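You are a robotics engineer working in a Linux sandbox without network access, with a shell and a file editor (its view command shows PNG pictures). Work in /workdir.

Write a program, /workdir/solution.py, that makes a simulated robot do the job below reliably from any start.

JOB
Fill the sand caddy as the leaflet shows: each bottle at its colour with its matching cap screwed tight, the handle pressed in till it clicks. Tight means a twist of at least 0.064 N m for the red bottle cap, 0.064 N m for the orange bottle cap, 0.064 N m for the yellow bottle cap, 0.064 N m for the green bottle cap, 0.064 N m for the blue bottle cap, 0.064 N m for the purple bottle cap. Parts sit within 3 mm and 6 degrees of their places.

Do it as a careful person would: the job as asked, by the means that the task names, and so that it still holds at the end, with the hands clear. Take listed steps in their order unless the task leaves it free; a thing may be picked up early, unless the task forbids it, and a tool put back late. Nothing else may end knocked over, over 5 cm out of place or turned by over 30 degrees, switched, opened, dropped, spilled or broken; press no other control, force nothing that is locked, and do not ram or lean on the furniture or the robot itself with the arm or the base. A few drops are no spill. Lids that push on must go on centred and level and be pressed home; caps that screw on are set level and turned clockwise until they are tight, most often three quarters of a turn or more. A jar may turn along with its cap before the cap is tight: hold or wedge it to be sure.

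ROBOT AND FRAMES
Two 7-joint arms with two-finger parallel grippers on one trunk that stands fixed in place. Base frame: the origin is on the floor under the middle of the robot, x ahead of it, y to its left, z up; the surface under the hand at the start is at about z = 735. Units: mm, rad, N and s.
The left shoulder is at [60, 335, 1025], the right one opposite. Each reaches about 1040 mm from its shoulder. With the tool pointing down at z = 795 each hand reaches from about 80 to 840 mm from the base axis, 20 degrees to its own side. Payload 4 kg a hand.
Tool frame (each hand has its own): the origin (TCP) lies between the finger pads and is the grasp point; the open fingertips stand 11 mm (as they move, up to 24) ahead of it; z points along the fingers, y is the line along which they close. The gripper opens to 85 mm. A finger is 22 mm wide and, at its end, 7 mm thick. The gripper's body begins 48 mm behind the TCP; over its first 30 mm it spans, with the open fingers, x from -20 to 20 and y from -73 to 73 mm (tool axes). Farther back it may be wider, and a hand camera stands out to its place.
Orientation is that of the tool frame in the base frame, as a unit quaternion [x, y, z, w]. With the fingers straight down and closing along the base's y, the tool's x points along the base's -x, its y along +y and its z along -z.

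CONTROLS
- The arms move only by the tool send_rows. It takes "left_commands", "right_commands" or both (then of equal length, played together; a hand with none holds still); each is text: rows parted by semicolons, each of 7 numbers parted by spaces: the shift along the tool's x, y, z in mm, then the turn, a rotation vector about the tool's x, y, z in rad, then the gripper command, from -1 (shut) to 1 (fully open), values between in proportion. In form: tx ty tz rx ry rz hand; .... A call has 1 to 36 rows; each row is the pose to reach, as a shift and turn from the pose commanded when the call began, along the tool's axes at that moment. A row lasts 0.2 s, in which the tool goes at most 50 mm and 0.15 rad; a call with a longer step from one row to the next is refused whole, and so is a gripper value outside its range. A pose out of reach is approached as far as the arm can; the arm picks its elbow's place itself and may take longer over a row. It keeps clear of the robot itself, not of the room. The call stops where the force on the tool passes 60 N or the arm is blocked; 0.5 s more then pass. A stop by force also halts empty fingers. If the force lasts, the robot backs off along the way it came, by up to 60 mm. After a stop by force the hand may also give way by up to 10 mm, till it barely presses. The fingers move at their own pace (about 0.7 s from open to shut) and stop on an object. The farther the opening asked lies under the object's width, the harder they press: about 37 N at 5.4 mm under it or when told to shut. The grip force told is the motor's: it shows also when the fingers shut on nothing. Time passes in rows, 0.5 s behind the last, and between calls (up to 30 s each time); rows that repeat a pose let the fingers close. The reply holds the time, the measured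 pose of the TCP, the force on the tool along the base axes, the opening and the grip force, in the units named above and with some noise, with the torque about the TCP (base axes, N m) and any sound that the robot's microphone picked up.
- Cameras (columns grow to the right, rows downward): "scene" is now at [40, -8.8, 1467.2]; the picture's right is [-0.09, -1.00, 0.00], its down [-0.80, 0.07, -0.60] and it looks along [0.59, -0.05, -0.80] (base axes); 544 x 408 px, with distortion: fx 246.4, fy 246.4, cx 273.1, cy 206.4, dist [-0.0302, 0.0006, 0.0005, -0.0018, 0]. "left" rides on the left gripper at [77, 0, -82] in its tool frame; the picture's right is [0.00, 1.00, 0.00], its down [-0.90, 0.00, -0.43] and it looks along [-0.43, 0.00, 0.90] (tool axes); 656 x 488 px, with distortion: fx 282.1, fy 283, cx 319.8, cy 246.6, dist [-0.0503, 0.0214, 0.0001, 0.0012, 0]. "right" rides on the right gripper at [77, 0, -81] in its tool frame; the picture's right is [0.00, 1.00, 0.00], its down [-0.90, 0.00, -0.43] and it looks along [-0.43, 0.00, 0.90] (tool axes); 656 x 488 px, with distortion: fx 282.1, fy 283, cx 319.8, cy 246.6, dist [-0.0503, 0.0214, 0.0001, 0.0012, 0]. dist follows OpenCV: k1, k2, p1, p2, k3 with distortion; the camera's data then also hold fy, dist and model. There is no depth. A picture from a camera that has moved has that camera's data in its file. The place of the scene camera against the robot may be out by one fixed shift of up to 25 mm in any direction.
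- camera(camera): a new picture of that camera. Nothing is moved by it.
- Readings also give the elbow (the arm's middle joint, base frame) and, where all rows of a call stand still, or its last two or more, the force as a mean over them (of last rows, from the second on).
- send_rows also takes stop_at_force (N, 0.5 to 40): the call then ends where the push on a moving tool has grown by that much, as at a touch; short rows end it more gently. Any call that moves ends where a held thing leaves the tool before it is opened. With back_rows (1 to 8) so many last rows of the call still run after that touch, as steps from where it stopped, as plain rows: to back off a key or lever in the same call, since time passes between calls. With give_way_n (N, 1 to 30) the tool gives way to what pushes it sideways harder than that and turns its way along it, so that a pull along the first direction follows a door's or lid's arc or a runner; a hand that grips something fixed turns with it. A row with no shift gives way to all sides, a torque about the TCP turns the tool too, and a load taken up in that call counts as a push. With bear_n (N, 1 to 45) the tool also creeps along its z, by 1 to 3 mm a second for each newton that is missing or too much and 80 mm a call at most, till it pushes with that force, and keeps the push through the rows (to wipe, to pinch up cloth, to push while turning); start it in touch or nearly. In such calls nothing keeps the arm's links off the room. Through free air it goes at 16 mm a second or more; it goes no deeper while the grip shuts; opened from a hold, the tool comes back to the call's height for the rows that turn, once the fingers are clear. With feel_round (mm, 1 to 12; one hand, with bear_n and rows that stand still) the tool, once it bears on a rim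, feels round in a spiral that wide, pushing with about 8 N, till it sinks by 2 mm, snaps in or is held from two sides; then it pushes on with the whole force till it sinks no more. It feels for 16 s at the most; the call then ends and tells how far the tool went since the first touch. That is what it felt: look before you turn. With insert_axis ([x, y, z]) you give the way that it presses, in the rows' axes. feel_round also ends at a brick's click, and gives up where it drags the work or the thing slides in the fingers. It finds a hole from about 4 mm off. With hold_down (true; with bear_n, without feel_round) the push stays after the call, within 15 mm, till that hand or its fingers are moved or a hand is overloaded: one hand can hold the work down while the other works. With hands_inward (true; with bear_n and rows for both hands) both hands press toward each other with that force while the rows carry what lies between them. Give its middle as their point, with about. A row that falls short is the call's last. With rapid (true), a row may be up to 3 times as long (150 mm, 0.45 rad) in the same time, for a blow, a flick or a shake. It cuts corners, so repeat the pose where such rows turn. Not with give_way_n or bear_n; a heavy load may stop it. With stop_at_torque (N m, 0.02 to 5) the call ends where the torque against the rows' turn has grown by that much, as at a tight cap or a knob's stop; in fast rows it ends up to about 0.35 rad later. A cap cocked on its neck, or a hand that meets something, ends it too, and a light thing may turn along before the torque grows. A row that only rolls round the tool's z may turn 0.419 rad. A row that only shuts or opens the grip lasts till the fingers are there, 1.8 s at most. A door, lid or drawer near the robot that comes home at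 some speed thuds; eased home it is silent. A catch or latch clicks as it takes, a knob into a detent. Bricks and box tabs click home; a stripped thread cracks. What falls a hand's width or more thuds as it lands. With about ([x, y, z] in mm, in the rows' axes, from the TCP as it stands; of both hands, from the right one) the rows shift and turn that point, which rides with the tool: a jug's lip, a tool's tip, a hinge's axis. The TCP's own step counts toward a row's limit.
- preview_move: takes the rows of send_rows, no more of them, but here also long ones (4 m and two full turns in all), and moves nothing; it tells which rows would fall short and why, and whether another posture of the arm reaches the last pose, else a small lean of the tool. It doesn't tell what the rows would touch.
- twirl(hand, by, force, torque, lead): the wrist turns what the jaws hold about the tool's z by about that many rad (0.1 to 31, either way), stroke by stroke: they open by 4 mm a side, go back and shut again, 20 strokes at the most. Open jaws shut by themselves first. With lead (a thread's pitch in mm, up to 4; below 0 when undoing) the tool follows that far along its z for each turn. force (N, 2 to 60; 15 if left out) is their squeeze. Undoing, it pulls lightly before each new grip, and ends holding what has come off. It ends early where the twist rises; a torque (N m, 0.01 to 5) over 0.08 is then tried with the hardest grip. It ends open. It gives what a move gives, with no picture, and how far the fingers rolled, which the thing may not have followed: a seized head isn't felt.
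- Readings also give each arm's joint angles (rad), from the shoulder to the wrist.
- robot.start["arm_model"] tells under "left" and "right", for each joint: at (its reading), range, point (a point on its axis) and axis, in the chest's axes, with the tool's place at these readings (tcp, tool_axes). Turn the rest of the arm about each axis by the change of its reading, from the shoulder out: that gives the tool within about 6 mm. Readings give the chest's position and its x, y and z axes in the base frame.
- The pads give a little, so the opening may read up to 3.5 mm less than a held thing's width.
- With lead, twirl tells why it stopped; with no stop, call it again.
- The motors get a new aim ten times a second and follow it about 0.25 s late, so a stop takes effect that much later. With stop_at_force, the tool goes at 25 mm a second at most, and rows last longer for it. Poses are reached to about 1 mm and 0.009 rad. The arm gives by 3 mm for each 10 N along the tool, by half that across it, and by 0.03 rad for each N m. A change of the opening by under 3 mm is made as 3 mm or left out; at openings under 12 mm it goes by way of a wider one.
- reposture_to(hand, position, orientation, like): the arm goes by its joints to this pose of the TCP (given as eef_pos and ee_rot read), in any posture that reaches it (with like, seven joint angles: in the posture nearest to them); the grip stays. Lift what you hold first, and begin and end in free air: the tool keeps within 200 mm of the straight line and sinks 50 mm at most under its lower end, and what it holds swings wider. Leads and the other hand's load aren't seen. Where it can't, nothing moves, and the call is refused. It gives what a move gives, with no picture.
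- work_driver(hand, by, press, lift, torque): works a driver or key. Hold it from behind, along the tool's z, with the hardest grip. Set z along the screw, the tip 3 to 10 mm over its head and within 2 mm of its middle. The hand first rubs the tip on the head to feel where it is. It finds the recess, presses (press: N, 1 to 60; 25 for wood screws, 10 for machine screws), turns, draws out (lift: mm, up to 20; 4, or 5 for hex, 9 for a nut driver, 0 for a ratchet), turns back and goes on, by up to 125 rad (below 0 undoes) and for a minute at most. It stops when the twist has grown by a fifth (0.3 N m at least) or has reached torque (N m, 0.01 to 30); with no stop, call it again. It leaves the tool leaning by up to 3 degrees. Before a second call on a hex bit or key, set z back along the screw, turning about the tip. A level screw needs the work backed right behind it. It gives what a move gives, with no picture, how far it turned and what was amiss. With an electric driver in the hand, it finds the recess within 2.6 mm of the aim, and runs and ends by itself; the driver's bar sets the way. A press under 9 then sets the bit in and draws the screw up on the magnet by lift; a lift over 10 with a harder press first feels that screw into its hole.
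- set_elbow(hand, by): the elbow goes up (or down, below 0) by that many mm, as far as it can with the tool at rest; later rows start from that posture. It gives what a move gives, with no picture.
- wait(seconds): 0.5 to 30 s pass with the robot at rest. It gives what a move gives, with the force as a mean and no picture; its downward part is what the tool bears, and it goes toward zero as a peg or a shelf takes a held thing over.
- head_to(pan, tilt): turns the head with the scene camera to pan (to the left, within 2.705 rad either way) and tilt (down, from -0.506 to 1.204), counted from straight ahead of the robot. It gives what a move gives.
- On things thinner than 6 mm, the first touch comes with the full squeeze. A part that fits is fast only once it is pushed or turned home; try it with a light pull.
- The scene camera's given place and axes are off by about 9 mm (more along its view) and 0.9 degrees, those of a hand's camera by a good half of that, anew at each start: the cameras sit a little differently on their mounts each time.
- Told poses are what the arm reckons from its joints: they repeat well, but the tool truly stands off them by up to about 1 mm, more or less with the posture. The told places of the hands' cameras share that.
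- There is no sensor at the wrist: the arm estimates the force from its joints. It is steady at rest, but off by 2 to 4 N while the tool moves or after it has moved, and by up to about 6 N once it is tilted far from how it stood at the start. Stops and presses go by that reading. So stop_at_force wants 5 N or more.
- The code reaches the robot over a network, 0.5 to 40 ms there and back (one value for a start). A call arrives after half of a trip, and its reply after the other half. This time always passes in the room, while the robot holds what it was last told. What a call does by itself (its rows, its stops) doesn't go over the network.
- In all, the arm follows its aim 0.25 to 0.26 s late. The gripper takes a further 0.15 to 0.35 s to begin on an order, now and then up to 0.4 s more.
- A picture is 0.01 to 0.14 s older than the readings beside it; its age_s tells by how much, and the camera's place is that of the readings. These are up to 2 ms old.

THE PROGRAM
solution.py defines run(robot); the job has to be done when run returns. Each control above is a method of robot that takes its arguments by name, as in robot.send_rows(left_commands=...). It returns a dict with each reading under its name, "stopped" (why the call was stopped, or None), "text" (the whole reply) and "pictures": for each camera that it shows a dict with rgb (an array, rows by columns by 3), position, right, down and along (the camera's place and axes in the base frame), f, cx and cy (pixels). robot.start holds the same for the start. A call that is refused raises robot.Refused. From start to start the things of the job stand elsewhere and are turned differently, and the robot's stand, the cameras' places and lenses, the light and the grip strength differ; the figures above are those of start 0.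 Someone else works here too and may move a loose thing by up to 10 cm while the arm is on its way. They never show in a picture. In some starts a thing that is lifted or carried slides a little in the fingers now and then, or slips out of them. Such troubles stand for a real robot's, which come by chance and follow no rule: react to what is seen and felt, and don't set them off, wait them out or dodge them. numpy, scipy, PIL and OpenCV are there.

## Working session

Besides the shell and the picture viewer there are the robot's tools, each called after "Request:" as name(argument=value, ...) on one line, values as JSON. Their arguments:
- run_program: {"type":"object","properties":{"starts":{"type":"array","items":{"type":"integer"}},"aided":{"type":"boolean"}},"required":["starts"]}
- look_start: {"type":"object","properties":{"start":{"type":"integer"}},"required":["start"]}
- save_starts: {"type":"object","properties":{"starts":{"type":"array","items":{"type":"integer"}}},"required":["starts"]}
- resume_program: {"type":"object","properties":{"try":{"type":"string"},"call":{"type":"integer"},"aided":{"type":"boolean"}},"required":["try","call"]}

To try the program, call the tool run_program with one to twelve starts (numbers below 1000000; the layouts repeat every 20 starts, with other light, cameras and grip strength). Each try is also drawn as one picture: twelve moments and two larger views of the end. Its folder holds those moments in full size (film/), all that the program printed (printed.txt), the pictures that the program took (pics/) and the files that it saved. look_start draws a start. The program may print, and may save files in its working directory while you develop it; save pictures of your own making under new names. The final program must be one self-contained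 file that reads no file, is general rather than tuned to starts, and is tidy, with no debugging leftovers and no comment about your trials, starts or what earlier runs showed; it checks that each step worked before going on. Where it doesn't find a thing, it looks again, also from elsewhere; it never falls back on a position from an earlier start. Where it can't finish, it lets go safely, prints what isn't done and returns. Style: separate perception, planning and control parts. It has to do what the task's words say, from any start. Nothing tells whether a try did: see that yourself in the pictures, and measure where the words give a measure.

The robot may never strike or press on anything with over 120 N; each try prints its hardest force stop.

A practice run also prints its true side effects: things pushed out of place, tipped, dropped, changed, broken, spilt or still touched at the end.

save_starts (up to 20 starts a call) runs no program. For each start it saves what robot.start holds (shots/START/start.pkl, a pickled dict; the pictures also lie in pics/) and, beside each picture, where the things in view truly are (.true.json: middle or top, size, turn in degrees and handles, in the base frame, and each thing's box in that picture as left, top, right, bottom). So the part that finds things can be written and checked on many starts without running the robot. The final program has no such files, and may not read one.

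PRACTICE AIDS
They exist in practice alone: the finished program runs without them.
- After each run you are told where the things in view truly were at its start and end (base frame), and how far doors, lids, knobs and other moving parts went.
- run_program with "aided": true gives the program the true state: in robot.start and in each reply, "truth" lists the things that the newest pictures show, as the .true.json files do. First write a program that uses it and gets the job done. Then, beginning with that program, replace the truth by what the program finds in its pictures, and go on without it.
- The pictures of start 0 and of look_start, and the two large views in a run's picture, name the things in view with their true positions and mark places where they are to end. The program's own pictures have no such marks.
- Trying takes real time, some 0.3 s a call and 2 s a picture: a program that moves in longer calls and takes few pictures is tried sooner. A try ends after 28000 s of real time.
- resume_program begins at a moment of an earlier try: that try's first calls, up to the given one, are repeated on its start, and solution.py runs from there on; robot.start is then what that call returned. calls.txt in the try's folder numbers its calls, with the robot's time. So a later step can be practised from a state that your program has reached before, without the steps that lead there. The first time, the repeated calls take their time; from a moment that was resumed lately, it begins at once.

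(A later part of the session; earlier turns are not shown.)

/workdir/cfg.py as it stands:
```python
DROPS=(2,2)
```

```bash
cd /workdir; cat src/e_scene.py src/f_kin.py src/h_arm.py
```

```text
class Scene:
    """Where all things are, as far as the pictures have shown."""

    def __init__(self):
        shape = bottle_shape()
        self.bottles = [Bottle(colour, shape) for colour in POCKETS]
        self.caps = [Cap(bottle) for bottle in self.bottles]
        self.spoon = Spoon()
        self.tools = [brush(), self.spoon, funnel()]
        self.handle = handle()
        self.parts = self.bottles + self.caps + self.tools + [self.handle]
        self.caddy = Thing("caddy", caddy_shape(), any_heading(np.eye(4)))
        self.leaflet = Thing("leaflet", leaflet_shape(), [(turn(Z, -1), 2)])
        self.parts_board = Thing("parts board", parts_board_shape(), any_heading(np.eye(4)))
        self.bottle_board = Thing("bottle board", bottle_board_shape(), [(np.eye(4), np.pi)])
        self.fixtures = [self.leaflet, self.parts_board, self.bottle_board]
        self.carried = None

    def others(self, *but):
        """Shapes and poses of all things that are known, but for these and the one in a hand."""
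        return [(thing.shape, thing.frame) for thing in [self.caddy] + self.fixtures + self.parts
                if thing.frame is not None and thing not in but and thing is not self.carried]

    def skyline(self):
        """How high a part may reach whose place is not known, or that has been moved unseen."""
        unsure = [part for part in self.parts if part.frame is None] + self.bottles[:1]
        return RACK_FLOOR + max(part.shape.corners[:, 2].max() for part in unsure)

    def contents(self):
        return [part for part in self.parts if part.placed]

    def move_caddy(self, frame):
        if self.caddy.frame is not None:
            for part in self.contents():
                part.frame = frame @ inverse(self.caddy.frame) @ part.frame
        self.caddy.frame = frame

    def rate(self, thing, frame, views):
        """How sure it is that a thing is where it is expected, and how much of it shows. Glare can wash out its colour."""
        edges, colours, length = evidence(thing.shape, frame, views, self.others(thing))
        return edges * (0.3 + 0.7 * colours), length

    def find_large(self, thing, views, spread=LEVEL):
        """Look for the caddy or a fixture all over the table; tells whether it was found."""
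        others = self.others(thing, *self.contents())
        rated = proposals(Sweep(views, (640, 0), (400, 520), 5.0), thing.shape, thing.rests, [TABLE_Z], others, 4, spread)
        if not rated or rated[0][0] < (0.4 if thing is self.caddy else 0.33):
            return False
        frame = on_table(fit(thing.shape, rated[0][1], views, spread, others))
        if thing is self.caddy:
            self.move_caddy(frame)
        else:
            thing.frame = frame
        return True

    def refit_fixtures(self, views):
        for thing in self.fixtures:
            if thing.frame is not None:
                thing.frame = fit(thing.shape, thing.frame, views, (1, 1, 0, 0, 0, 0.01), self.others(thing))

    def track_caddy(self, view, screens=()):
        """Follow the caddy in a close view; tells whether it is still about where it was."""
        for reaches in ((3, 2, 1.2, 0.8), (14, 10, 7, 5, 3, 2, 1.2, 0.8)):
            before = self.caddy.frame
            self.move_caddy(fit(self.caddy.shape, before, [view], LEVEL, self.others(self.caddy) + list(screens), reaches))
            if evidence(self.caddy.shape, self.caddy.frame, [view], self.others(self.caddy) + list(screens))[0] > 0.55:
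                return True
            self.move_caddy(before)
        return False

    def settle(self, thing, frame, views, spread):
        """Fit a thing closely: as plumb if it is nearly so, and as resting on the table or a board if it nearly does."""
        if tilt(frame) < 0.07 and thing not in self.tools[:2]:
            middle = shift(*apply(frame, thing.shape.centre))
            frame = middle @ pose(rotation=swing(frame[:3, 2], Z * np.sign(frame[2, 2]))) @ inverse(middle) @ frame
            spread = (*spread[:3], 0, 0, spread[5])
        others = self.others(thing)
        frame = fit(thing.shape, frame, views, spread, others, (2.5, 1.5, 1))
        lowest = apply(frame, thing.shape.corners)[:, 2].min()
        gap = min((lowest - floor for floor in (TABLE_Z, TABLE_Z + BOARD)), key=abs)
        if abs(gap) < 3 and overlap(thing.shape, shift(z=-gap) @ frame, others) < 0.03:
            frame, spread = shift(z=-gap) @ frame, (*spread[:2], 0.1, *spread[3:])
        frame = fit(thing.shape, frame, views, spread, others, (1.5, 0.8))
        return right_way_round(frame, views, others) if isinstance(thing, Cap) else frame

    def track(self, thing, views):
        """Follow a part in new views; tells whether it was seen. It counts as lost if they ought to show it and do not."""
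        spread = (3, 3, 0.4, 0.01, 0.01, 0.1) if len(views) == 1 else (3, 3, 2, 0.05, 0.05, 0.1)
        frame = fit(thing.shape, thing.frame, views, spread, self.others(thing), (5, 3.5))
        frame = self.settle(thing, frame, views, spread)
        rating, length = self.rate(thing, frame, views)
        if length < 60:
            return False
        if rating < 0.3:
            thing.lose()
            return False
        thing.move_to(frame)
        return True

    def neighbours_stayed(self, part, view):
        """Whether the loose parts round this one are where they were, as far as the view shows them."""
        near = [other for other in self.parts if other is not part and other.frame is not None and not other.placed and
                np.linalg.norm((other.frame - part.frame)[:2, 3]) < 130]
        for other in near:
            frame = fit(other.shape, other.frame, [view], (2, 2, 1, 0.02, 0.02, 0.05), self.others(other))
            rating, length = self.rate(other, frame, [view])
            if length > 150 and rating < 0.15:
                other.lose()
        return all(other.frame is not None for other in near)

    def fit_seated(self, part, place, views, heights=(0,)):
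        """Follow a part that is in the caddy, starting from these heights over its place; tells whether it is there."""
        twin = min(part.twins, key=lambda twin: np.linalg.norm(place @ twin - part.frame))
        if part in self.tools:
            leans = [np.eye(4)] + [turn(axis, 0.06) for axis in ring(1, count=6)]
            rolls = [turn(Z, angle) for angle in ((0, 0.25, -0.25, 0.6, -0.6, 1.2, -1.2) if len(part.twins) == 2 else (0,))]
            starts = [place @ lean @ twin @ roll for lean in leans for roll in rolls]
            spread = (0.5, 0.5, 0.4, 0.04, 0.04, 0.3)
        else:
            starts, spread = [shift(z=height) @ place @ twin for height in heights], (0.5, 0.5, 3, 0.02, 0.02, 0.03)
        frames = [fit(part.shape, start, views, spread, self.others(part), (2.5, 1.5, 1, 0.8), place) for start in starts]
        (rating, length), frame = max(((self.rate(part, frame, views), frame) for frame in frames), key=lambda entry: entry[0])
        if rating >= 0.25:
            part.move_to(frame)
        return rating >= 0.25 or length < 40

    def update(self, views, spot, wanted, floors):
        """Check the loose parts that the views show, and look around a spot for those of the wanted that are lost.

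        Returns places that merit a closer look.
        """
        for part in self.parts:
            if part.frame is not None and not part.placed and np.abs(part.frame[:2, 3] - spot[:2]).max() < 130:
                self.track(part, views)
        sweep, hints = Sweep(views, spot[:2], (200, 190)), []
        lost = [part for part in wanted if part.frame is None]
        for part in lost:
            if not isinstance(part, Bottle):
                small = isinstance(part, Cap)
                rated = proposals(sweep, part.shape, part.rests, floors if small else (*floors, RACK_FLOOR), self.others(),
                                  4 if small else 8, LOOSE)
                if rated and rated[0][0] > 0.45:
                    part.move_to(self.settle(part, rated[0][1], views, LOOSE))
                elif rated and rated[0][0] > 0.2:
                    hints.append((part, apply(rated[0][1], part.shape.centre)))
        bottles = [part for part in lost if isinstance(part, Bottle)]
        if bottles:
            shape, free = bottles[0].shape, list(bottles)
            for rating, frame in proposals(sweep, shape, bottles[0].rests, floors, self.others(), 8 + 2 * len(free), LOOSE):
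                if free and rating > 0.2 and overlap(shape, frame, self.others()) < 0.2:
                    if rating > 0.36:
                        free[-1].frame = self.settle(free[-1], frame, views, LOOSE)
                        free.pop().votes = None
                    else:
                        hints.append((free[-1], apply(frame, shape.centre)))
            self.name_bottles(views)
        return hints

    def name_bottles(self, views):
        """Share out the loose bottles that are known among the colours still to be placed."""
        loose = [bottle for bottle in self.bottles if not bottle.placed and bottle is not self.carried]
        seen = [(bottle.frame, bottle.votes or sand_votes(bottle.frame, views, self.others(bottle)))
                for bottle in loose if bottle.frame is not None]
        table = np.array([[votes[bottle.colour] for bottle in loose] for _, votes in seen]).reshape(-1, len(loose))
        for bottle in loose:
            bottle.frame = bottle.votes = None
        for row, column in zip(*linear_sum_assignment(table, maximize=True)):
            loose[column].frame, loose[column].votes = seen[row]

    def in_hand(self, thing, held, view, screens=()):
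        """The pose in the tool's frame of a held thing, which may have slid or turned between the pads."""
        screens = self.others(thing) + list(screens)
        pinch = view.tool @ shift(z=12)

        def attempt(frame, spread, reaches):
            frame = fit(thing.shape, frame, [view], spread, screens, reaches, pinch)
            return evidence(thing.shape, frame, [view], screens)[0], frame

        rating, frame = attempt(view.tool @ held, (1.5, 0.7, 0.7, 0.008, 0.02, 0.008), (2.5, 1.5, 1, 0.7))
        down = unit(-view.tool[2, :3] * (1, 0, 1))
        slides = [(slide, 0) for slide in (0, 5, 10, 15)], (1.5, 0.7, 4, 0.008, 0.02, 0.008), 1.08
        swings = [(2, angle) for angle in (0, 0.15, -0.15, 0.35, -0.35)], (4, 0.7, 4, 0.008, 0.15, 0.008), 1.25
        for guesses, spread, margin in (slides, swings):
            starts = [pinch @ shift(*down * slide) @ turn(Y, angle) @ inverse(pinch) @ view.tool @ held for slide, angle in guesses]
            better, other = max((attempt(start, spread, (4, 3, 2, 1.3, 1, 0.7)) for start in starts), key=lambda entry: entry[0])
            if better > margin * rating:
                rating, frame = better, other
        if isinstance(thing, Cap):
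            frame = right_way_round(frame, [view], screens)
        return inverse(view.tool) @ frame, rating


# ======================================================================
# Planning
# ======================================================================

class Kinematics:
    """One arm's joints, from the model that the robot gives at the start."""

    SLACK = 12.0

    def __init__(self, start, side):
        model = start["arm_model"][side]
        chest = pose(start["chest position"], np.array(start["chest axes"]).T)
        self.zero = np.array(model["at"])
        self.limits = np.array(model["range"]).T
        self.points = apply(chest, model["point"])
        self.axes = unit(np.array(model["axis"]) @ chest[:3, :3].T)
        self.tool = chest @ pose(model["tcp"], Rotation.from_matrix(np.array(model["tool_axes"]).T).as_matrix())
        self.shoulder = self.points[1]
        self.reach = sum(np.linalg.norm(self.points[a] - self.points[a + 2]) for a in (1, 3))
        self.hand_length = np.linalg.norm(self.tool[:3, 3] - self.points[5])

    def forward(self, joints):
        """The tool's pose, and each joint's place and axis."""
        frame, points, axes = np.eye(4), [], []
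        for point, axis, angle in zip(self.points, self.axes, joints - self.zero):
            points.append(frame[:3, :3] @ point + frame[:3, 3])
            axes.append(frame[:3, :3] @ axis)
            rotation = rot(axis * angle)
            frame = frame @ pose(point - rotation @ point, rotation)
        return frame @ self.tool, np.array(points), np.array(axes)

    def wrist(self, tool):
        return tool[:3, 3] - self.hand_length * tool[:3, 2]

    def slack(self, tool):
        """How much farther the arm could stretch at this pose."""
        return self.reach - np.linalg.norm(self.wrist(tool) - self.shoulder)

    def eased(self, tool):
        """The pose itself or, where the arm's reach ends, the same leaning about the TCP toward the shoulder."""
        for _ in range(12):
            lack = self.SLACK - self.slack(tool)
            if lack < 0.1:
                break
            axis = unit(np.cross(self.shoulder - tool[:3, 3], tool[:3, 2]))
            tool = pose(tool[:3, 3], rot(axis * min(0.1, lack / self.hand_length)) @ tool[:3, :3])
        return tool

    def solve(self, tool):
        """Joint angles with the elbow up for a pose, or None where it is out of comfortable reach."""
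        if self.slack(tool) < self.SLACK - 1:
            return None
        way = self.wrist(tool) - self.shoulder
        joints = np.array([0.0, 0.7, 0.0, 1.2, 0.0, 1.2, 0.0])
        seen = self.forward(joints)[1][5] - self.shoulder
        joints[0] = self.axes[0, 2] * wrap(np.arctan2(way[1], way[0]) - np.arctan2(seen[1], seen[0]))
        reached, _, axes = self.forward(joints)
        joints[6] = rotvec(tool @ inverse(reached)) @ axes[6]
        free = [0, 1, 3, 4, 5, 6]
        for _ in range(40):
            reached, points, axes = self.forward(joints)
            error = np.r_[(tool[:3, 3] - reached[:3, 3]) / 300, cv2.Rodrigues(tool[:3, :3] @ reached[:3, :3].T)[0][:, 0]]
            if np.abs(error).max() < 1e-3:
                joints = wrap(joints)
                margin = np.array([0.1, 0.1, 0.1, 0.1, 0.3, 0.1, 0.3])
                inside = (joints > self.limits[0] + margin) & (joints < self.limits[1] - margin)
                return joints if inside.all() else None
            jacobian = np.c_[np.cross(axes, reached[:3, 3] - points) / 300, axes][free].T
            step = np.linalg.solve(jacobian.T @ jacobian + 1e-4 * np.eye(6), jacobian.T @ error)
            joints[free] += step * min(1.0, 0.5 / np.abs(step).max())
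        return None


# ======================================================================
# Control
# ======================================================================

class Setback(Exception):
    """A step did not go as planned; it can be tried again."""


class Arm:
    """One arm with its gripper and camera. aim is the pose last commanded; hold is its hold on the part it carries."""

    def __init__(self, robot, side):
        self.robot, self.side = robot, side
        self.sign = 1 if side == "left" else -1
        self.kinematics = Kinematics(robot.start, side)
        self.camera = Camera()
        self.reading = robot.start
        self.aim = self.measured()
        self.home = plumb_tool((330, 400 * self.sign, 1000), 0)
        self.opening = 85.0
        self.part = self.hold = None
        self.sounds = []

    def read(self, name):
        return self.reading[f"{self.side}_{name}"]

    def measured(self):
        return pose(self.read("eef_pos"), Rotation.from_quat(self.read("ee_rot")).as_matrix())

    def miss(self, tool):
        return float(np.linalg.norm(self.measured()[:3, 3] - tool[:3, 3]))

    def load(self, tool):
        return [(self.part.shape, tool @ inverse(self.hold.tool))] if self.part else []

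    def body(self, tool):
        """Shapes and poses of the hand and of what it carries, with the tool at this pose."""
        return [(hand_shape(2 * round(max(self.opening, self.read("width")) / 2)), tool)] + self.load(tool)

    def grips(self, width):
        return max(2.0, width - 4.5) < self.read("width") < width + 6

    def look(self):
        picture = self.robot.camera(camera=self.side)["pictures"][self.side]
        return View(picture, self.camera, self.read("eef_pos"), self.read("width"))

    def send(self, path, **options):
        """Go through poses, one a row; returns why the arm stopped short, or None."""
        for first in range(0, len(path), 30):
            poses = [self.kinematics.eased(tool) for tool in path[first:first + 30]]
            steps = [inverse(self.aim) @ tool for tool in poses]
            rows = ";".join(" ".join(f"{value:.4f}" for value in (*step[:3, 3], *rotvec(step), self.opening / 42.5 - 1))
                            for step in steps)
            self.reading = self.robot.send_rows(**{f"{self.side}_commands": rows}, **options)
            self.sounds.append(self.reading.get("heard") or "")
            pressing = np.linalg.norm(self.read("ft_force")) > 8
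            self.aim = blend(poses[-1], self.measured(), 1.0 if self.reading["stopped"] else 0.0 if pressing else 0.5)
            if self.part and not self.grips(self.hold.width):
                raise Setback(f"the {self.part.name} left the {self.side} hand")
            if self.reading["stopped"]:
                return self.reading["stopped"]
        return None

    def go(self, path):
        """Follow a path through free air, in rows as long as they may be."""
        rows, last = [], self.aim
        dense = [step for a, b in zip([self.aim] + path, path) for step in straight(a, b, 12, 0.04)]
        for tool, following in zip(dense, dense[1:]):
            step = inverse(last) @ following
            if np.linalg.norm(step[:3, 3]) > 42 or np.linalg.norm(rotvec(step)) > 0.125:
                rows.append(tool)
                last = tool
        stopped = self.send(rows + dense[-1:])
        if not stopped and self.miss(path[-1]) > 4 and np.linalg.norm(self.read("ft_force")) < 5:
            self.aim = self.measured()
            stopped = self.send(straight(self.aim, path[-1], 10), stop_at_force=8)
        if stopped or self.miss(path[-1]) > 4:
            raise Setback(f"the {self.side} arm did not get there: {stopped or 'it fell short'}")

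    def feel(self, target, force, step=5.0):
        """Go straight to a pose, but only as far as a touch; returns how many mm it stayed short."""
        self.send(straight(self.aim, target, step, 0.03), stop_at_force=force)
        return self.miss(target)

    def grip(self, opening):
        self.opening = opening
        self.send([self.aim])

    def release(self, opening):
        self.part = self.hold = None
        self.grip(opening)

    def straighten(self, tool):
        """Go to a pose in free air with the elbow up, if the arm's posture is far from that."""
        joints = self.kinematics.solve(tool)
        if joints is not None and np.abs(joints - self.read("joint angles")).max() > 0.6:
            self.reading = self.robot.reposture_to(hand=self.side, position=tool[:3, 3].tolist(), like=joints.tolist(),
                                                   orientation=Rotation.from_matrix(tool[:3, :3]).as_quat().tolist())
            self.aim = self.measured()

    def twirl(self, angle, **options):
        """Turn what is between the jaws; returns how far the fingers rolled, and whether the twist ended it."""
        self.reading = self.robot.twirl(hand=self.side, by=angle, **options)
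        self.aim, self.opening = self.measured(), self.read("width")
        return abs(self.reading["fingers rolled"]), "rose to the torque" in (self.reading["stopped"] or "")
```

```bash
cd /workdir; cat src/g_plan.py; cat hook.py
```

```text
class Obstacles:
    """Shapes that a moving shape has to keep clear of, above a floor."""

    def __init__(self, items, floor=TABLE_Z):
        self.floor = floor
        self.solids = [(solid, inverse(frame)) for shape, frame in items for solid in shape.solids]
        corners = [apply(frame, solid.corners) for shape, frame in items for solid in shape.solids]
        self.low = np.array([points.min(0) for points in corners]).reshape(-1, 3)
        self.high = np.array([points.max(0) for points in corners]).reshape(-1, 3)

    def gap(self, shape, frame, limit=16.0):
        """The least distance to them, up to limit; below zero where the shape cuts into one."""
        points = apply(frame, shape.hull)
        gap = min(limit, points[:, 2].min() - self.floor)
        close = (self.low < points.max(0) + limit).all(1) & (self.high > points.min(0) - limit).all(1)
        x, y, z = points.T.copy()
        for index in np.flatnonzero(close):
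            low, high = self.low[index] - limit, self.high[index] + limit
            near = (z < high[2]) & (z > low[2]) & (x > low[0]) & (x < high[0]) & (y > low[1]) & (y < high[1])
            if near.any():
                solid, back = self.solids[index]
                gap = min(gap, solid.distance(apply(back, points[near])).min())
        return gap


STANDOFF = 65.0
MAX_LEAN = 0.9
CADDY_REACH = 685.0

# Where a hand grips or lets go, how far it is open there, and how poor a choice that is.
Stance = collections.namedtuple("Stance", "cost arm tool opening")
# A thing changing hands: its pose in the room, and how the second hand takes it.
Relay = collections.namedtuple("Relay", "cost frame stance hold")


def plumb_tool(position, bearing):
    """The tool pointing down, with its camera toward the bearing."""
    return pose(position, rot(Z * bearing) @ np.diag([1.0, -1.0, -1.0]))


def lean_of(tool):
    return angle_between(tool[:3, 2], -Z)


def straight(start, end, step, twist_step=0.13):
    """Poses from start (left out) to end, no farther apart than the steps."""
    count = max(np.linalg.norm(end[:3, 3] - start[:3, 3]) / step, np.linalg.norm(rotvec(inverse(start) @ end)) / twist_step)
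    count = max(1, int(np.ceil(count)))
    return [blend(start, end, k / count) for k in range(1, count + 1)]


def cheapest(options, evaluate):
    """The best outcome among options that begin with a lower bound of their cost; None if none works out."""
    best = None
    for option in sorted(options, key=lambda option: option[0]):
        if best is not None and option[0] >= best[0]:
            break
        outcome = evaluate(*option)
        if outcome is not None and (best is None or outcome[0] < best[0]):
            best = outcome
    return best


class Planner:
    """Chooses grips, places, viewpoints and routes for the scene as it is known."""

    def __init__(self, scene, arms):
        self.scene, self.arms = scene, arms
        self.flank = Shape([Solid(block((-400, 400), (-150, 150), (0, 130)), spacing=100)])

    def partner(self, arm):
        return self.arms[arm is self.arms[0]]

    def flanks(self):
        """The room beside the boards, where other things stand that are not looked at."""
        boards = ((self.scene.bottle_board, 85), (self.scene.parts_board, 100))
        return [(self.flank, shift(board.frame[0, 3], board.frame[1, 3] + np.sign(board.frame[1, 3]) * (half + 230), TABLE_Z))
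                for board, half in boards if board.frame is not None]

    def stance(self, cost, arm, tool, width, obstacles):
        """How a hand best opens round a width at this pose, coming along its axis and leaving upward; None if it can't."""
        joints = arm.kinematics.solve(tool)
        if joints is None:
            return None
        shut = hand_shape(round(width))
        if obstacles.gap(shut, tool) < 0.8:
            return None
        rising = min(obstacles.gap(shut, shift(z=height) @ tool) for height in (9, 22, 40))
        options = []
        for play in (9, 6, 3.5):
            opening = 2 * round(max(width / 2 + play, 8))
            hand = hand_shape(opening)
            gap = min(rising, *(obstacles.gap(hand, tool @ shift(z=-back)) for back in (8, 20, 40, STANDOFF)))
            if min(gap, obstacles.gap(hand, tool)) > 0.8:
                options.append((0.8 * max(0, 1 - gap / 10) ** 2 + 0.04 * (9 - play), opening))
            if gap > 9:
                break
        if not options:
            return None
        tightness, opening = min(options)
        cost += tightness + 0.04 * abs(joints[6]) + 0.01 * max(0, 45 - arm.kinematics.slack(tool))
        cost += min(1.5, -0.03 * Obstacles(self.flanks(), 0).gap(hand_shape(opening), tool, 0))
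        return Stance(cost, arm, tool, opening)

    def placing(self, arm, part, hold):
        """The best stance for setting a part, so held, in its place."""
        tools = [self.scene.caddy.frame @ part.goal @ twin @ hold.tool for twin in part.twins]
        if lean_of(tools[0]) > MAX_LEAN:
            return None
        obstacles = Obstacles(self.scene.others(part))
        return cheapest([(1.2 * lean_of(tool) + 0.04 * self.awkwardness(arm, tool), tool) for tool in tools],
                        lambda cost, tool: self.stance(cost, arm, tool, hold.width, obstacles))

    @staticmethod
    def awkwardness(arm, tool):
        """How far the camera is turned from pointing away from the shoulder."""
        return angle_between(tool[:3, 0] * (1, 1, 0), (tool[:3, 3] - arm.kinematics.shoulder) * (1, 1, 0))

    @staticmethod
    def parting(first, second):
        """The least gap between two hands that have these holds on one part, while either comes or leaves."""
        return min(Obstacles([(hand_shape(round(still.width)), still.tool)], -np.inf).gap(
            hand_shape(2 * round(moving.width / 2 + 8)), moving.tool @ shift(z=-back))
            for still, moving in ((first, second), (second, first)) for back in range(0, 81, 16))

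    def relay(self, giver, part, hold):
        """The best way for the other hand to take a part over, from straight above its top."""
        taker, options = self.partner(giver), []
        for second in part.holds:
            if lean_of(second.tool) < 0.25 and angle_between(hold.tool[:3, 2], second.tool[:3, 2]) > 0.7:
                for twin in part.twins[::max(1, len(part.twins) // 4)]:
                    tool = twin @ second.tool
                    camera_between = 1 - tool[:3, 0] @ hold.tool[:3, 2]
                    options.append((second.cost + lean_of(tool) + 0.1 * camera_between, second._replace(tool=tool)))

        def evaluate(cost, second):
            opening = 2 * round(second.width / 2 + 8)
            gap = self.parting(hold, second)
            placing = self.placing(taker, part, second) if gap > 4 else None
            frame = self.meeting(giver, part, hold, second) if placing else None
            if frame is None:
                return None
            cost += placing.cost + 0.04 * max(0, 16 - gap)
            return Relay(cost, frame, Stance(0, taker, frame @ second.tool, opening), second)

        return cheapest(options, evaluate)

    def meeting(self, giver, part, first, second):
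        """A pose for a part, low over the table's front, at which both hands can have these holds on it."""
        a, b = first.tool[:3, 2], second.tool[:3, 2]
        across = unit(a - b)
        middle = unit(a + b) if np.linalg.norm(a + b) > 0.2 else unit(np.cross(across, first.tool[:3, 1]))
        local = np.array([across, middle, np.cross(across, middle)])
        obstacles = Obstacles(self.scene.others(part))
        hands = ((giver, first), (self.partner(giver), second))
        for z, x, roll, yaw in itertools.product((810, 860, 920, 980), (420, 360, 480), (0, -0.5, 0.5, 3.14), (0, 0.4, -0.4)):
            world = rot(Z * yaw) @ rot(Y * roll) @ np.array([-giver.sign * Y, -Z, giver.sign * X]).T
            frame = pose((x, 0, z), world @ local) @ shift(*-part.shape.centre)
            if all(lean_of(frame @ hold.tool) < 1.65 and obstacles.gap(hand_shape(60), tool) > 15 and
                   arm.kinematics.solve(tool) is not None
                   for arm, hold in hands for tool in (frame @ hold.tool, frame @ hold.tool @ shift(z=-STANDOFF))):
                if obstacles.gap(part.shape, frame) > 15:
                    return frame
        return None

    def picking(self, part):
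        """The best stance and hold for taking a part up, counting what it then takes to set it in place."""
        obstacles, options, onward = Obstacles(self.scene.others(part)), [], {}
        for arm, (index, hold), twin in itertools.product(self.arms, enumerate(part.holds), part.twins):
            tool = part.frame @ twin @ hold.tool
            if lean_of(tool) < MAX_LEAN and arm.kinematics.slack(tool) > 10:
                cost = hold.cost + 1.2 * lean_of(tool) + 0.04 * self.awkwardness(arm, tool) + 0.2 * (arm.sign * tool[1, 3] < 0)
                options.append((cost + min(1.2 * lean_of(hold.tool), 1.0), cost, arm, index, tool))

        def evaluate(_, cost, arm, index, tool):
            hold = part.holds[index]
            stance = self.stance(cost, arm, tool, hold.width, obstacles)
            if stance is None:
                return None
            if (arm, index) not in onward:
                onward[arm, index] = self.carrying_on(arm, part, hold)[0]
            return stance.cost + onward[arm, index], stance, hold

        best = cheapest(options, evaluate)
        return best and best[1:]

    def carrying_on(self, arm, part, hold):
        """What to do with a held part, and at what cost: set it in (a Stance), hand it over (a Relay) or lay it down (None)."""
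        options = [(5.0, None)]
        placing = self.placing(arm, part, hold)
        if placing:
            options.append((placing.cost, placing))
        if not placing or placing.cost > 1.0:
            relay = self.relay(arm, part, hold)
            if relay:
                options.append((1.0 + relay.cost, relay))
        return min(options, key=lambda option: option[0])

    def laying_down(self, arm, part, hold):
        """A stance for laying a held part on a free spot in front, in the way that suits the hold best."""
        rotation = min((rest @ twin for rest, _ in part.rests for twin in part.twins), key=lambda way: lean_of(way @ hold.tool))
        if lean_of(rotation @ hold.tool) > MAX_LEAN:
            rotation = plumb_tool((0, 0, 0), 0) @ inverse(hold.tool)
        rest = part.shape.resting(rotation)
        lowest = apply(rest @ hold.tool, hand_shape(round(hold.width)).corners)[:, 2].min()
        rest = shift(*-apply(rest, part.shape.centre)[:2], TABLE_Z + max(0, 1 - lowest)) @ rest
        obstacles, room = Obstacles(self.scene.others(part)), Obstacles(self.scene.others(part), 0)
        frames = [shift(x, y) @ turn(Z, k * np.pi / 4) @ rest
                  for x in range(340, 600, 40) for y in range(-280, 281, 40) for k in range(8)]
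        return cheapest([(np.hypot(frame[0, 3] - 420, frame[1, 3] - 80 * arm.sign) / 500 +
                          0.1 * self.awkwardness(arm, frame @ hold.tool), frame) for frame in frames],
                        lambda cost, frame: None if room.gap(part.shape, frame, 45) < 40 else
                        self.stance(cost, arm, shift(z=1) @ frame @ hold.tool, hold.width, obstacles))

    def caddy_in_reach(self, frame, margin=0.0):
        places = apply(frame, [(x, y, 0) for x, y in POCKETS.values()])
        return all(np.linalg.norm((places - arm.kinematics.shoulder)[:, :2], axis=1).max() < CADDY_REACH - margin
                   for arm in self.arms)

    def sliding(self):
        """How to draw the caddy into both arms' reach: a stance, the width gripped and the caddy's new pose."""
        caddy, contents = self.scene.caddy, self.scene.contents()
        around = Obstacles(self.scene.others(caddy, *contents), 0)
        leeway = min(4.0, around.gap(caddy.shape, caddy.frame) - 0.5)
        seated = [part for part in contents if isinstance(part, Bottle)]
        grips = [(part.frame @ twin @ part.holds[0].tool, 34) for part in seated for twin in part.twins]
        grips += [(caddy.frame @ shift(x, y) @ plumb_tool((0, 0, CADDY_TOP + 12), bearing), 30.4)
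                  for x in (-33, 33) for y in (-52, 52) for bearing in (np.pi / 2, -np.pi / 2)
                  if not any(abs(part.goal[0, 3] - x) < 40 and part.goal[1, 3] == y for part in seated)]
        hindrances = Obstacles(self.scene.others(caddy, *seated))

        def evaluate(cost, goal):
            way = straight(caddy.frame, goal, 12, 0.1)
            if around.gap(caddy.shape, goal) < 12 or any(around.gap(caddy.shape, frame) < leeway for frame in way):
                return None
            for arm, (tool, width) in sorted(itertools.product(self.arms, grips), key=lambda pair: self.awkwardness(
                    pair[0], pair[1][0]) - pair[0].kinematics.slack(pair[1][0]) / 40):
                carried = [frame @ inverse(caddy.frame) @ tool for frame in [caddy.frame] + way]
                if all(arm.kinematics.solve(step) is not None for step in (tool, carried[-1])):
                    if all(hindrances.gap(hand_shape(42), step) > 5 for step in carried):
                        return cost, Stance(0, arm, tool, width + 11.6), width, goal
            return None

        goals = [shift(x, y) @ caddy.frame @ turn(Z, angle)
                 for x in range(0, -340, -20) for y in range(-200, 201, 20) for angle in (0, 0.3, -0.3)]
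        best = cheapest([(np.linalg.norm((goal - caddy.frame)[:2] * (200, 200, 0, 1)), goal) for goal in goals
                         if goal[0, 3] > 400 and self.caddy_in_reach(goal, 12)], evaluate)
        return best and best[1:]

    def viewpoint(self, arm, spot, radius, eye):
        """A tool pose that has the camera at eye, or as near as it can get, with a disc round the spot well in view."""
        obstacles = Obstacles(self.scene.others() + self.flanks(), self.scene.skyline())
        disc = np.vstack([spot, spot + ring(radius, count=8), spot + ring(radius / 2, count=4)])
        inward = unit((arm.kinematics.shoulder - eye) * (1, 1, 0))
        options = []
        for retreat, lean, bearing in itertools.product((0, 40, 80, 130, 200), (0, 0.25, 0.5), np.arange(12) * np.pi / 6):
            for toward in (inward, unit((eye - spot) * (1, 1, 0)))[:2 if lean else 1]:
                tool = pose(rotation=rot(np.cross(Z, toward) * lean)) @ plumb_tool((0, 0, 0), bearing)
                tool[:3, 3] = eye + retreat * inward - tool[:3, :3] @ arm.camera.mount[:3, 3]
                if arm.kinematics.slack(tool) > 20:
                    x, y, z = apply(inverse(tool @ arm.camera.mount), disc).T
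                    seen = (np.abs(x) < z) & (y > -0.8 * z) & ((y < 0.18 * z) | ((np.abs(x) < 0.3 * z) & (y < 0.5 * z)))
                    swivel = np.linalg.norm(rotvec(inverse(arm.aim) @ tool))
                    options.append((retreat / 300 + 0.3 * lean + 0.03 * swivel - seen.mean() - 0.3 * seen[0], tool))
        best = cheapest(options, lambda cost, tool: (cost, tool) if arm.kinematics.solve(tool) is not None and
                        all(obstacles.gap(shape, frame, 25) > 22 for shape, frame in arm.body(tool)) else None)

    @staticmethod
    def rising(arm, tool, height):
        """Poses from this one straight up to a height."""
        higher = straight(tool, shift(z=height - tool[2, 3]) @ tool, 20) if height > tool[2, 3] + 1 else []
        return [arm.kinematics.eased(step) for step in [tool] + higher]

    def way_out(self, arm):
        """A pose near by to which a hand that is hemmed in can go straight and have more room; None if there is none."""
        partner = self.partner(arm)
        obstacles = Obstacles(self.scene.others() + partner.body(partner.aim))

        def gap(tool):
            return min(obstacles.gap(shape, frame, 40) for shape, frame in arm.body(tool))

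        ways = [-arm.aim[:3, 2]] + [unit(way) for way in itertools.product((-1, 0, 1), (-1, 0, 1), (0, 1)) if any(way)]
        now, options = gap(arm.aim), []
        for way in ways:
            path = straight(arm.aim, shift(*70 * way) @ arm.aim, 7)
            gaps = [gap(tool) for tool in path]
            if min(gaps) > min(4, now - 0.5) and gaps[-1] > now + 3 and arm.kinematics.solve(path[-1]) is not None:
                options.append((-sum(gaps), path[-1]))
        return min(options, key=lambda option: option[0])[1] if options else None

    def route(self, arm, target):
        """The lowest free way for a hand and its load to a pose: up, across by its joints, and down. None if there is none."""
        partner = self.partner(arm)
        known = self.scene.others() + partner.body(partner.aim)

        def gap(tool):
            return min(obstacles.gap(shape, frame) for shape, frame in arm.body(tool))

        def lowest(tool):
            return min(apply(frame, shape.corners)[:, 2].min() for shape, frame in arm.body(tool))

        floor = self.scene.skyline() + 5 if np.linalg.norm((target - arm.aim)[:2, 3]) > 25 else TABLE_Z
        for obstacles in (Obstacles(known + self.flanks()), Obstacles(known)):
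            margins = [min(6, gap(tool) - 1.5) for tool in (arm.aim, arm.kinematics.eased(target))]
            for height in (0, 860, 885, 910, 935, 965, 1000, 1050, 1100):
                up, down = self.rising(arm, arm.aim, height), self.rising(arm, target, height)
                first, last = arm.kinematics.solve(up[-1]), arm.kinematics.solve(down[-1])
                if first is None or last is None:
                    continue
                count = int(np.abs(last - first).max() / 0.03 + np.linalg.norm(up[-1] - down[-1]) / 15) + 2
                across = [arm.kinematics.forward(joints)[0] for joints in np.linspace(first, last, count)]
                legs = ((across[::2], 12), (up, margins[0]), (down, margins[1]))
                if min(map(lowest, across)) > floor and all(gap(tool) > margin for leg, margin in legs for tool in leg):
                    return up, across, down[::-1]
        return None


# ---------------- development hook (not part of the final program)
import pickle as _pk, time as _time, sys as _sys, os as _os, traceback as _tb, resource as _res
np.set_printoptions(precision=1, suppress=True, linewidth=200)
_CFG = {}
if _os.path.exists('/workdir/cfg.py'): exec(open('/workdir/cfg.py').read(), _CFG)
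_S = dict(call=0, t=0.0, truth={}, job=None, depth=0, stack=[])
_LOG = open('log.txt', 'w'); _print = print
def _p(*a): _print('[%4d %6.1f]' % (_S['call'], _S['t']) + ' ' * len(_S['stack']), *a, flush=True, file=_LOG)
def print(*a):
    _p('!!', *a); _print('[%d]' % _S['call'], str(a[0])[-_CFG.get('WIDTH', 130):], *a[1:])
def _dump(name, obj):
    with open(name, 'ab') as f: _pk.dump(obj, f)
def _things(s): return [s.caddy] + s.fixtures + s.parts
def _tname(t):
    return {'caddy': 'sand caddy', 'funnel': 'white sand funnel', 'spoon': 'pink sand spoon', 'brush': 'teal sand brush', 'handle': 'carrying handle'}.get(
        t.name, t.name.replace(' bottle', ' sand bottle').replace(' cap', ' bottle cap'))
def _state():
    j = _S['job']; s = j.scene
    return dict(call=_S['call'], t=_S['t'], things={t.name: dict(frame=t.frame, placed=t.placed, last_place=t.last_place, votes=getattr(t, 'votes', None), **{k: getattr(t, k) for k in ('rolled',) if hasattr(t, k)}) for t in _things(s)},
                carried=s.carried and s.carried.name, done=[p.name for p in j.done],
                arms={a.side: dict(aim=a.aim, opening=a.opening, part=a.part and a.part.name, hold=a.hold and tuple(a.hold), mount=a.camera.mount, gains=a.camera.gains) for a in j.arms})
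def _restore(j, st):
    s = j.scene; by = {t.name: t for t in _things(s)}
    for n, d in st['things'].items(): by[n].__dict__.update(d)
    s.carried = by.get(st['carried']); j.done = [by[n] for n in st['done']]
    for a in j.arms:
        d = st['arms'][a.side]; a.aim, a.opening, a.part, a.hold = d['aim'], d['opening'], by.get(d['part']), d['hold'] and Hold(*d['hold'])
        a.camera.mount, a.camera.gains = d['mount'], d['gains']
def _err(t):
    T = _S['truth'].get(_tname(t))
    if t.frame is None: return 'LOST' + ('' if T is None else ' true %s' % np.array(T['centre']))
    c = apply(t.frame, t.shape.centre)
    s = '%s t%.1f h%.0f' % (c, np.degrees(np.arccos(np.clip(t.frame[2, 2], -1, 1))), np.degrees(heading(t.frame)))
    return s if T is None else s + ' err%s t%.0f h%.0f' % (c - T['centre'], T['tilt'], T['yaw'])
class _Proxy:
    def __init__(self, robot): self._r = robot; self.start = robot.start; self.Refused = robot.Refused
    def __getattr__(self, name):
        def call(**k):
            _S['call'] += 1
            try: r = getattr(self._r, name)(**k)
            except self._r.Refused as e:
                _p('REFUSED', name, e); raise
            _S['t'] = r.get('time_s', _S['t'])
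            if r.get('truth'):
                _S['truth'].update({t['name']: t for t in r['truth']})
            snd = {q: v for q, v in r.items() if 'sound' in q or 'heard' in q}
            if r.get('stopped') or snd: _p('  ~', name, (r.get('stopped') or '').split(';')[0].replace('the force on the tool changed by as much as was asked', 'touch'), snd or '')
            _dump('calls.pkl', dict(call=_S['call'], name=name, args=k, stack=list(_S['stack']), reply={q: v for q, v in r.items() if q != 'pictures'}))
            return r
        return call
_look = Arm.look
def _look2(self):
    pic = self.robot.camera(camera=self.side)['pictures'][self.side]
    class R:
        def camera(_, camera): return {'pictures': {camera: pic}}
    r, self.robot = self.robot, R()
    try: v = _look(self)
    finally: self.robot = r
    v.call = _S['call']
    _dump('views.pkl', dict(call=_S['call'], side=self.side, tp=self.read('eef_pos'), w=self.read('width'), pic={q: x for q, x in pic.items() if q != 'rgb'}, stack=list(_S['stack']), state=_state(), truth=dict(_S['truth'])))
    return v
Arm.look = _look2
def _fmt(x):
    if isinstance(x, Thing): return x.name
    if isinstance(x, Arm): return x.side
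    if isinstance(x, Stance): return '<%s %s lean%.0f o%d c%.1f>' % (x.arm.side, x.tool[:3, 3], np.degrees(lean_of(x.tool)), x.opening, x.cost)
    if isinstance(x, Relay): return '<relay %s %s>' % (x.frame[:3, 3], _fmt(x.stance))
    if isinstance(x, Hold): return '<hold %s lean%.0f w%.0f>' % (x.tool[:3, 3], np.degrees(lean_of(x.tool)), x.width)
    if isinstance(x, View): return 'view%s' % getattr(x, 'call', '')
    if isinstance(x, np.ndarray): return str(x[:3, 3]) if x.shape == (4, 4) else str(x)
    if isinstance(x, (float, np.floating)): return '%.2f' % x
    if isinstance(x, (list, tuple)): return '(' + ' '.join(map(_fmt, x[:6])) + ')'
    return str(x)[:40]
def _trace(cls, name, before=True, after=None):
    if not hasattr(cls, name): return
    f = getattr(cls, name)
    def g(self, *a, **k):
        if name == 'install': _dump('states.pkl', _state())
        if before: _p(name, *map(_fmt, a))
        _S['stack'].append(name); c0 = _time.process_time()
        try: r = f(self, *a, **k)
        finally: _S['stack'].pop()
        if after:
            s = after(self, r, *a)
            if s: _p(name, '->', s, *(['cpu%.1f' % (_time.process_time() - c0)] if _time.process_time() - c0 > 1 else []))
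        return r
    setattr(cls, name, g)
def _stock(j, r, *a): return '\n' + '\n'.join('      %-14s %s' % (t.name, _err(t)) for t in _things(j.scene))
_trace(Job, 'take_stock', True, _stock)
_trace(Job, 'calibrate', False, lambda j, r, arm, *a: '%s %s %s caddy %s' % (arm.side, (inverse(arm.camera.nominal) @ arm.camera.mount)[:3, 3], np.degrees(rotvec(inverse(arm.camera.nominal) @ arm.camera.mount)), _err(j.scene.caddy)))
for _n in ('install', 'slide_caddy', 'pick', 'hand_over', 'lay_down', 'set_in', 'screw_on', 'press_home', 'withdraw', 'close_on', 'take_off', 'set_straight'): _trace(Job, _n)
_trace(Job, 'review', True, lambda j, r, *a: _fmt(r) + _stock(j, r))
_trace(Scene, 'neighbours_stayed', False, lambda s, r, *a: not r and 'lost ' + _fmt([p for p in s.parts if p.frame is None]))
_trace(Job, 'survey', False, lambda j, r, spot, *a: '%s hints %s' % (np.array(spot), _fmt(r)))
_trace(Job, 'inspect', False, lambda j, r, arm, part, *a: '%s %s %s' % (part.name, _fmt(r), _err(part)))
_trace(Job, 'line_up', False, lambda j, r, arm, *a: '%s home %s caddy %s' % (arm.part.name, _fmt(r), _err(j.scene.caddy)))
_trace(Job, 'let_go', False, lambda j, r, *a: None)
_trace(Scene, 'track', False, lambda s, r, t, views, *a: len(views) == 1 and '%s %s %s' % (t.name, r, _err(t)))
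_trace(Scene, 'find_large', False, lambda s, r, t, *a: '%s %s %s' % (t.name, r, _err(t)))
_trace(Scene, 'in_hand', False, lambda s, r, t, held, *a: '%s rating %.2f moved %s turned %s' % (t.name, r[1], apply(r[0], t.shape.centre) - apply(held, t.shape.centre), np.degrees(rotvec(r[0] @ inverse(held)))))
_trace(Arm, 'feel', False, lambda a, r, *x: 'short %.1f f %s' % (r, np.array(a.read('ft_force'))))
_trace(Arm, 'grip', False, lambda a, r, o: o < 1 and 'width %.1f force %.1f' % (a.read('width'), a.read('finger_force')))
_trace(Arm, 'twirl', False, lambda a, r, *x: _fmt(r))
_trace(Planner, 'picking', False, lambda p, r, *a: _fmt(r))
import random as _rnd, re as _re
_START = int(_re.search(r'start(\d+)', _os.getcwd()).group(1)) if _re.search(r'start(\d+)', _os.getcwd()) else 0
_R = _rnd.Random(_START); _DROPS = set()
_send = Arm.send
def _send2(self, path, **o):
    if self.part and self.part.name in _DROPS and _S['stack'][-1:] == ['set_in'] and len(path) > 3 and not o and np.linalg.norm((path[-1] - path[0])[:2, 3]) > 40:
        _DROPS.discard(self.part.name); k = _R.randrange(1, len(path)); _p('FORCED DROP', self.part.name, path[k][:3, 3])
        _send(self, path[:k]); w = self.opening; self.opening = min(85, self.hold.width + 9)
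        try: return _send(self, [self.aim] * 3)
        finally: self.opening = w
    return _send(self, path, **o)
Arm.send = _send2
def run(robot):
    _DROPS.update(_R.sample(['%s %s' % (c, k) for c in POCKETS for k in ('bottle', 'cap')], _CFG.get('DROPS', (0, 0))[0]) + _R.sample(['brush', 'spoon', 'funnel', 'handle'], _CFG.get('DROPS', (0, 0))[1]))
    rs = _CFG.get('RESUME'); first = robot.start
    if rs and robot.start.get('time_s', 0) > 0:
        first = _pk.load(open('/workdir/runs/%s/start.pkl' % rs[0], 'rb'))
    else: rs = None
    _pk.dump({k: v for k, v in first.items() if k != 'pictures'}, open('start.pkl', 'wb'))
    px = _Proxy(robot); px.start = first
    _S['truth'].update({t['name']: t for t in robot.start.get('truth') or []})
    job = _S['job'] = Job(px)
    if rs:
        f = open('/workdir/runs/%s/states.pkl' % rs[0], 'rb')
        while True:
            st = _pk.load(f)
            if st['call'] == rs[1]: break
        _restore(job, st); _S['call'] = rs[1]; job.take_stock = lambda: None
        for a in job.arms:
            a.reading = robot.start if a.side + '_eef_pos' in robot.start else px.wait(seconds=0.5)
        job.order = [p for p in job.order if p not in job.done]; job.done = []
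    if _CFG.get('ONLY') is not None: job.order = [p for p in job.order if p.name in _CFG['ONLY']]
    try:
        if 'main' in _CFG: _CFG['main'](job, globals())
        else: job.run()
    except Exception:
        _print(_tb.format_exc()[-900:]); _p(_tb.format_exc())
    _dump('states.pkl', _state())
    _p('END cpu %.0f mem %d MB' % (_time.process_time(), _res.getrusage(0).ru_maxrss / 1024))
```

```bash
cd /workdir; grep -n "FORCED DROP handle" -A 42 runs/018_start119/log.txt | cut -c1-190; cat dv.py
```

```text
375:[ 529 1259.4]   FORCED DROP handle [438.3   6.5 963.2]
376-[ 531 1264.7]     ~ send_rows  {'heard': 'thud'}
377-[ 531 1264.7] !! Trying to put in the handle: the handle left the left hand.
378-[ 533 1267.3] install handle
379-[ 533 1267.3]  pick handle
380-[ 544 1286.4]   survey -> [436.8   7.7 963. ] hints () cpu6.3
381-[ 544 1286.4]   picking -> (<left [439.2  79.5 781. ] lean11 o36 c1.2> <hold [ 22.   18.  114.7] lean90 w17>)
382-[ 547 1298.1]   track -> handle True [442.6  27.5 753.5] t78.7 h159
383-[ 547 1298.1]   close_on left handle <hold [ 22.   18.  114.7] lean90 w17> [439.6  80.8 781.5]
384-[ 549 1301.6]    feel -> short 0.3 f [-0.7 -0.7 -0.9]
385-[ 550 1303.0]    grip -> width 0.0 force 28.2
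386-[ 552 1305.2] !! Trying to put in the handle: the fingers missed the handle.
387-[ 552 1305.2] install handle
388-[ 552 1305.2]  pick handle
389-[ 566 1333.8]   survey -> [420.7 -28.8 741.5] hints () cpu7.9
390-[ 566 1333.8]   picking -> (<left [439.1  82.  782.2] lean11 o36 c1.2> <hold [ 22.   18.  114.7] lean90 w17>)
391-[ 570 1347.5]   track -> handle True [443.2  27.9 754.4] t78.5 h159
392-[ 570 1347.5]   close_on left handle <hold [ 22.   18.  114.7] lean90 w17> [440.1  81.  782.7]
393-[ 572 1351.3]    feel -> short 0.6 f [-0.9 -1.9  0.5]
394-[ 573 1352.6]    grip -> width 0.0 force 27.7
395-[ 575 1354.9] !! Trying to put in the handle: the fingers missed the handle.
396-[ 575 1354.9] install handle
397-[ 575 1354.9]  pick handle
398-[ 589 1385.0]   survey -> [421.4 -28.4 742.1] hints () cpu8.1
399-[ 589 1385.0]   picking -> (<left [438.2  79.7 781.6] lean11 o36 c1.2> <hold [ 22.   18.  114.7] lean90 w17>)
400-[ 593 1399.0]   track -> handle True [443.   28.1 753.9] t78.7 h159
401-[ 593 1399.0]   close_on left handle <hold [ 22.   18.  114.7] lean90 w17> [440.1  81.2 782. ]
402-[ 595 1402.6]    feel -> short 0.6 f [-0.6 -1.6  0.7]
403-[ 596 1403.9]    grip -> width 0.0 force 27.7
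404-[ 598 1406.2] !! Trying to put in the handle: the fingers missed the handle.
405-[ 598 1406.2] install handle
406-[ 598 1406.2]  pick handle
407-[ 612 1436.2]   survey -> [421.2 -28.3 741.9] hints () cpu9.1
408-[ 612 1436.2]   picking -> (<left [438.3  79.8 781.5] lean11 o36 c1.2> <hold [ 22.   18.  114.7] lean90 w17>) cpu1.2
409-[ 616 1451.0]   track -> handle True [442.8  27.8 753.9] t78.5 h159
410-[ 616 1451.0]   close_on left handle <hold [ 22.   18.  114.7] lean90 w17> [439.9  80.9 782.2]
411-[ 618 1454.4]    feel -> short 0.5 f [-2.3 -0.3  1.9]
412-[ 619 1455.8]    grip -> width 0.0 force 28.0
413-[ 621 1457.8] !! Trying to put in the handle: the fingers missed the handle.
414-[ 621 1457.8] install handle
415-[ 621 1457.8]  pick handle
416-[ 635 1486.0]   survey -> [421.  -28.5 741.7] hints () cpu8.8
417-[ 635 1486.0]   picking -> (<left [437.8  79.7 782.2] lean12 o36 c1.2> <hold [ 22.   18.  114.7] lean90 w17>) cpu1.3
exec(open('/workdir/dev2.py').read())
def loadall(path):
    out=[]
    with open(path,'rb') as f:
        while True:
            try: out.append(pickle.load(f))
            except EOFError: return out
def rdir(r): return glob.glob('/workdir/runs/%s*'%r)[0] if not os.path.isdir('/workdir/runs/'+r) else '/workdir/runs/'+r
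def calls(r): return loadall(rdir(r)+'/calls.pkl')
def vlog(r):
    import json
    L=loadall(rdir(r)+'/views.pkl'); F=sorted((f for f in glob.glob(rdir(r)+'/pics/*.json') if 'true' not in f and 'scene' not in f),key=lambda f:int(os.path.basename(f).split('_')[0]))
    k=0
    for d in L:
        for i in range(k,len(F)):
            if np.abs(np.array(json.load(open(F[i]))['position'])-d['pic']['position']).max()<0.06 and not os.path.basename(F[i]).startswith('000'): d['file']=F[i][:-4]+'png'; k=i+1; break
    return {d['call']:d for d in L}
def getview(r,d,arm_state=None):
    cam=Camera(); a=(arm_state or d['state'])['arms'][d['side']]; cam.mount=a['mount']; cam.gains=a['gains']
    p=dict(d['pic']); p['rgb']=cv2.imread(d['file'])[...,::-1].copy()
    v=View(p,cam,d['tp'],d['w']); v.call=d['call']; v.side=d['side']; return v
class FakeRobot:
    class Refused(Exception): pass
def mkjob(r,st=None):
    R=FakeRobot(); R.start=pickle.load(open(rdir(r)+'/start.pkl','rb')); j=Job(R)
    if st:
        s=j.scene; by={t.name:t for t in [s.caddy]+s.fixtures+s.parts}
        for n,d in st['things'].items(): by[n].__dict__.update(d)
        s.carried=by.get(st['carried']); j.done=[by[n] for n in st['done']]
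        for a in j.arms:
            d=st['arms'][a.side]; a.aim,a.opening,a.part,a.hold=d['aim'],d['opening'],by.get(d['part']),d['hold'] and Hold(*d['hold'])
            a.camera.mount,a.camera.gains=d['mount'],d['gains']
        j.by=by
    return j
def showcalls(r,a,b,side):
    for c in calls(r):
        if a<=c['call']<=b:
            q=c['reply']; 
            if side+'_eef_pos' not in q: print(c['call'],c['name']); continue
            R=Rotation.from_quat(q[side+'_ee_rot']).as_matrix()
            n=max([len(v.split(';')) for k,v in c['args'].items() if 'commands' in k]+[0])
            print(c['call'],'%.1f'%q['time_s'],c['name'],[k[0] for k in c['args'] if 'commands' in k],n,np.array(q[side+'_eef_pos']),'lean%.0f'%np.degrees(np.arccos(-R[2,2])),'f',np.array(q[side+'_ft_force']),'q',np.array(q[side+'_joint angles']),'w',q[side+'_width'],(q['stopped'] or '')[:60])
def overlay(v,items,scale=1.5):
    im=cv2.resize(v.rgb[...,::-1],None,fx=scale,fy=scale,interpolation=cv2.INTER_CUBIC)
    for sh,F in items:
        P=apply(F,sh.outline(apply(inverse(F),v.eye))[0])
        if len(P)==0: continue
        P=P[v.shows(P)]
        for q in (v.project(P)+0.5)*scale-0.5: cv2.circle(im,tuple(np.clip(q*8,-1e5,1e5).astype(int)),6,(255,255,0),-1,cv2.LINE_AA,3)
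    cv2.putText(im,str(v.call),(5,20),0,0.6,(0,0,255),2)
    return im
```

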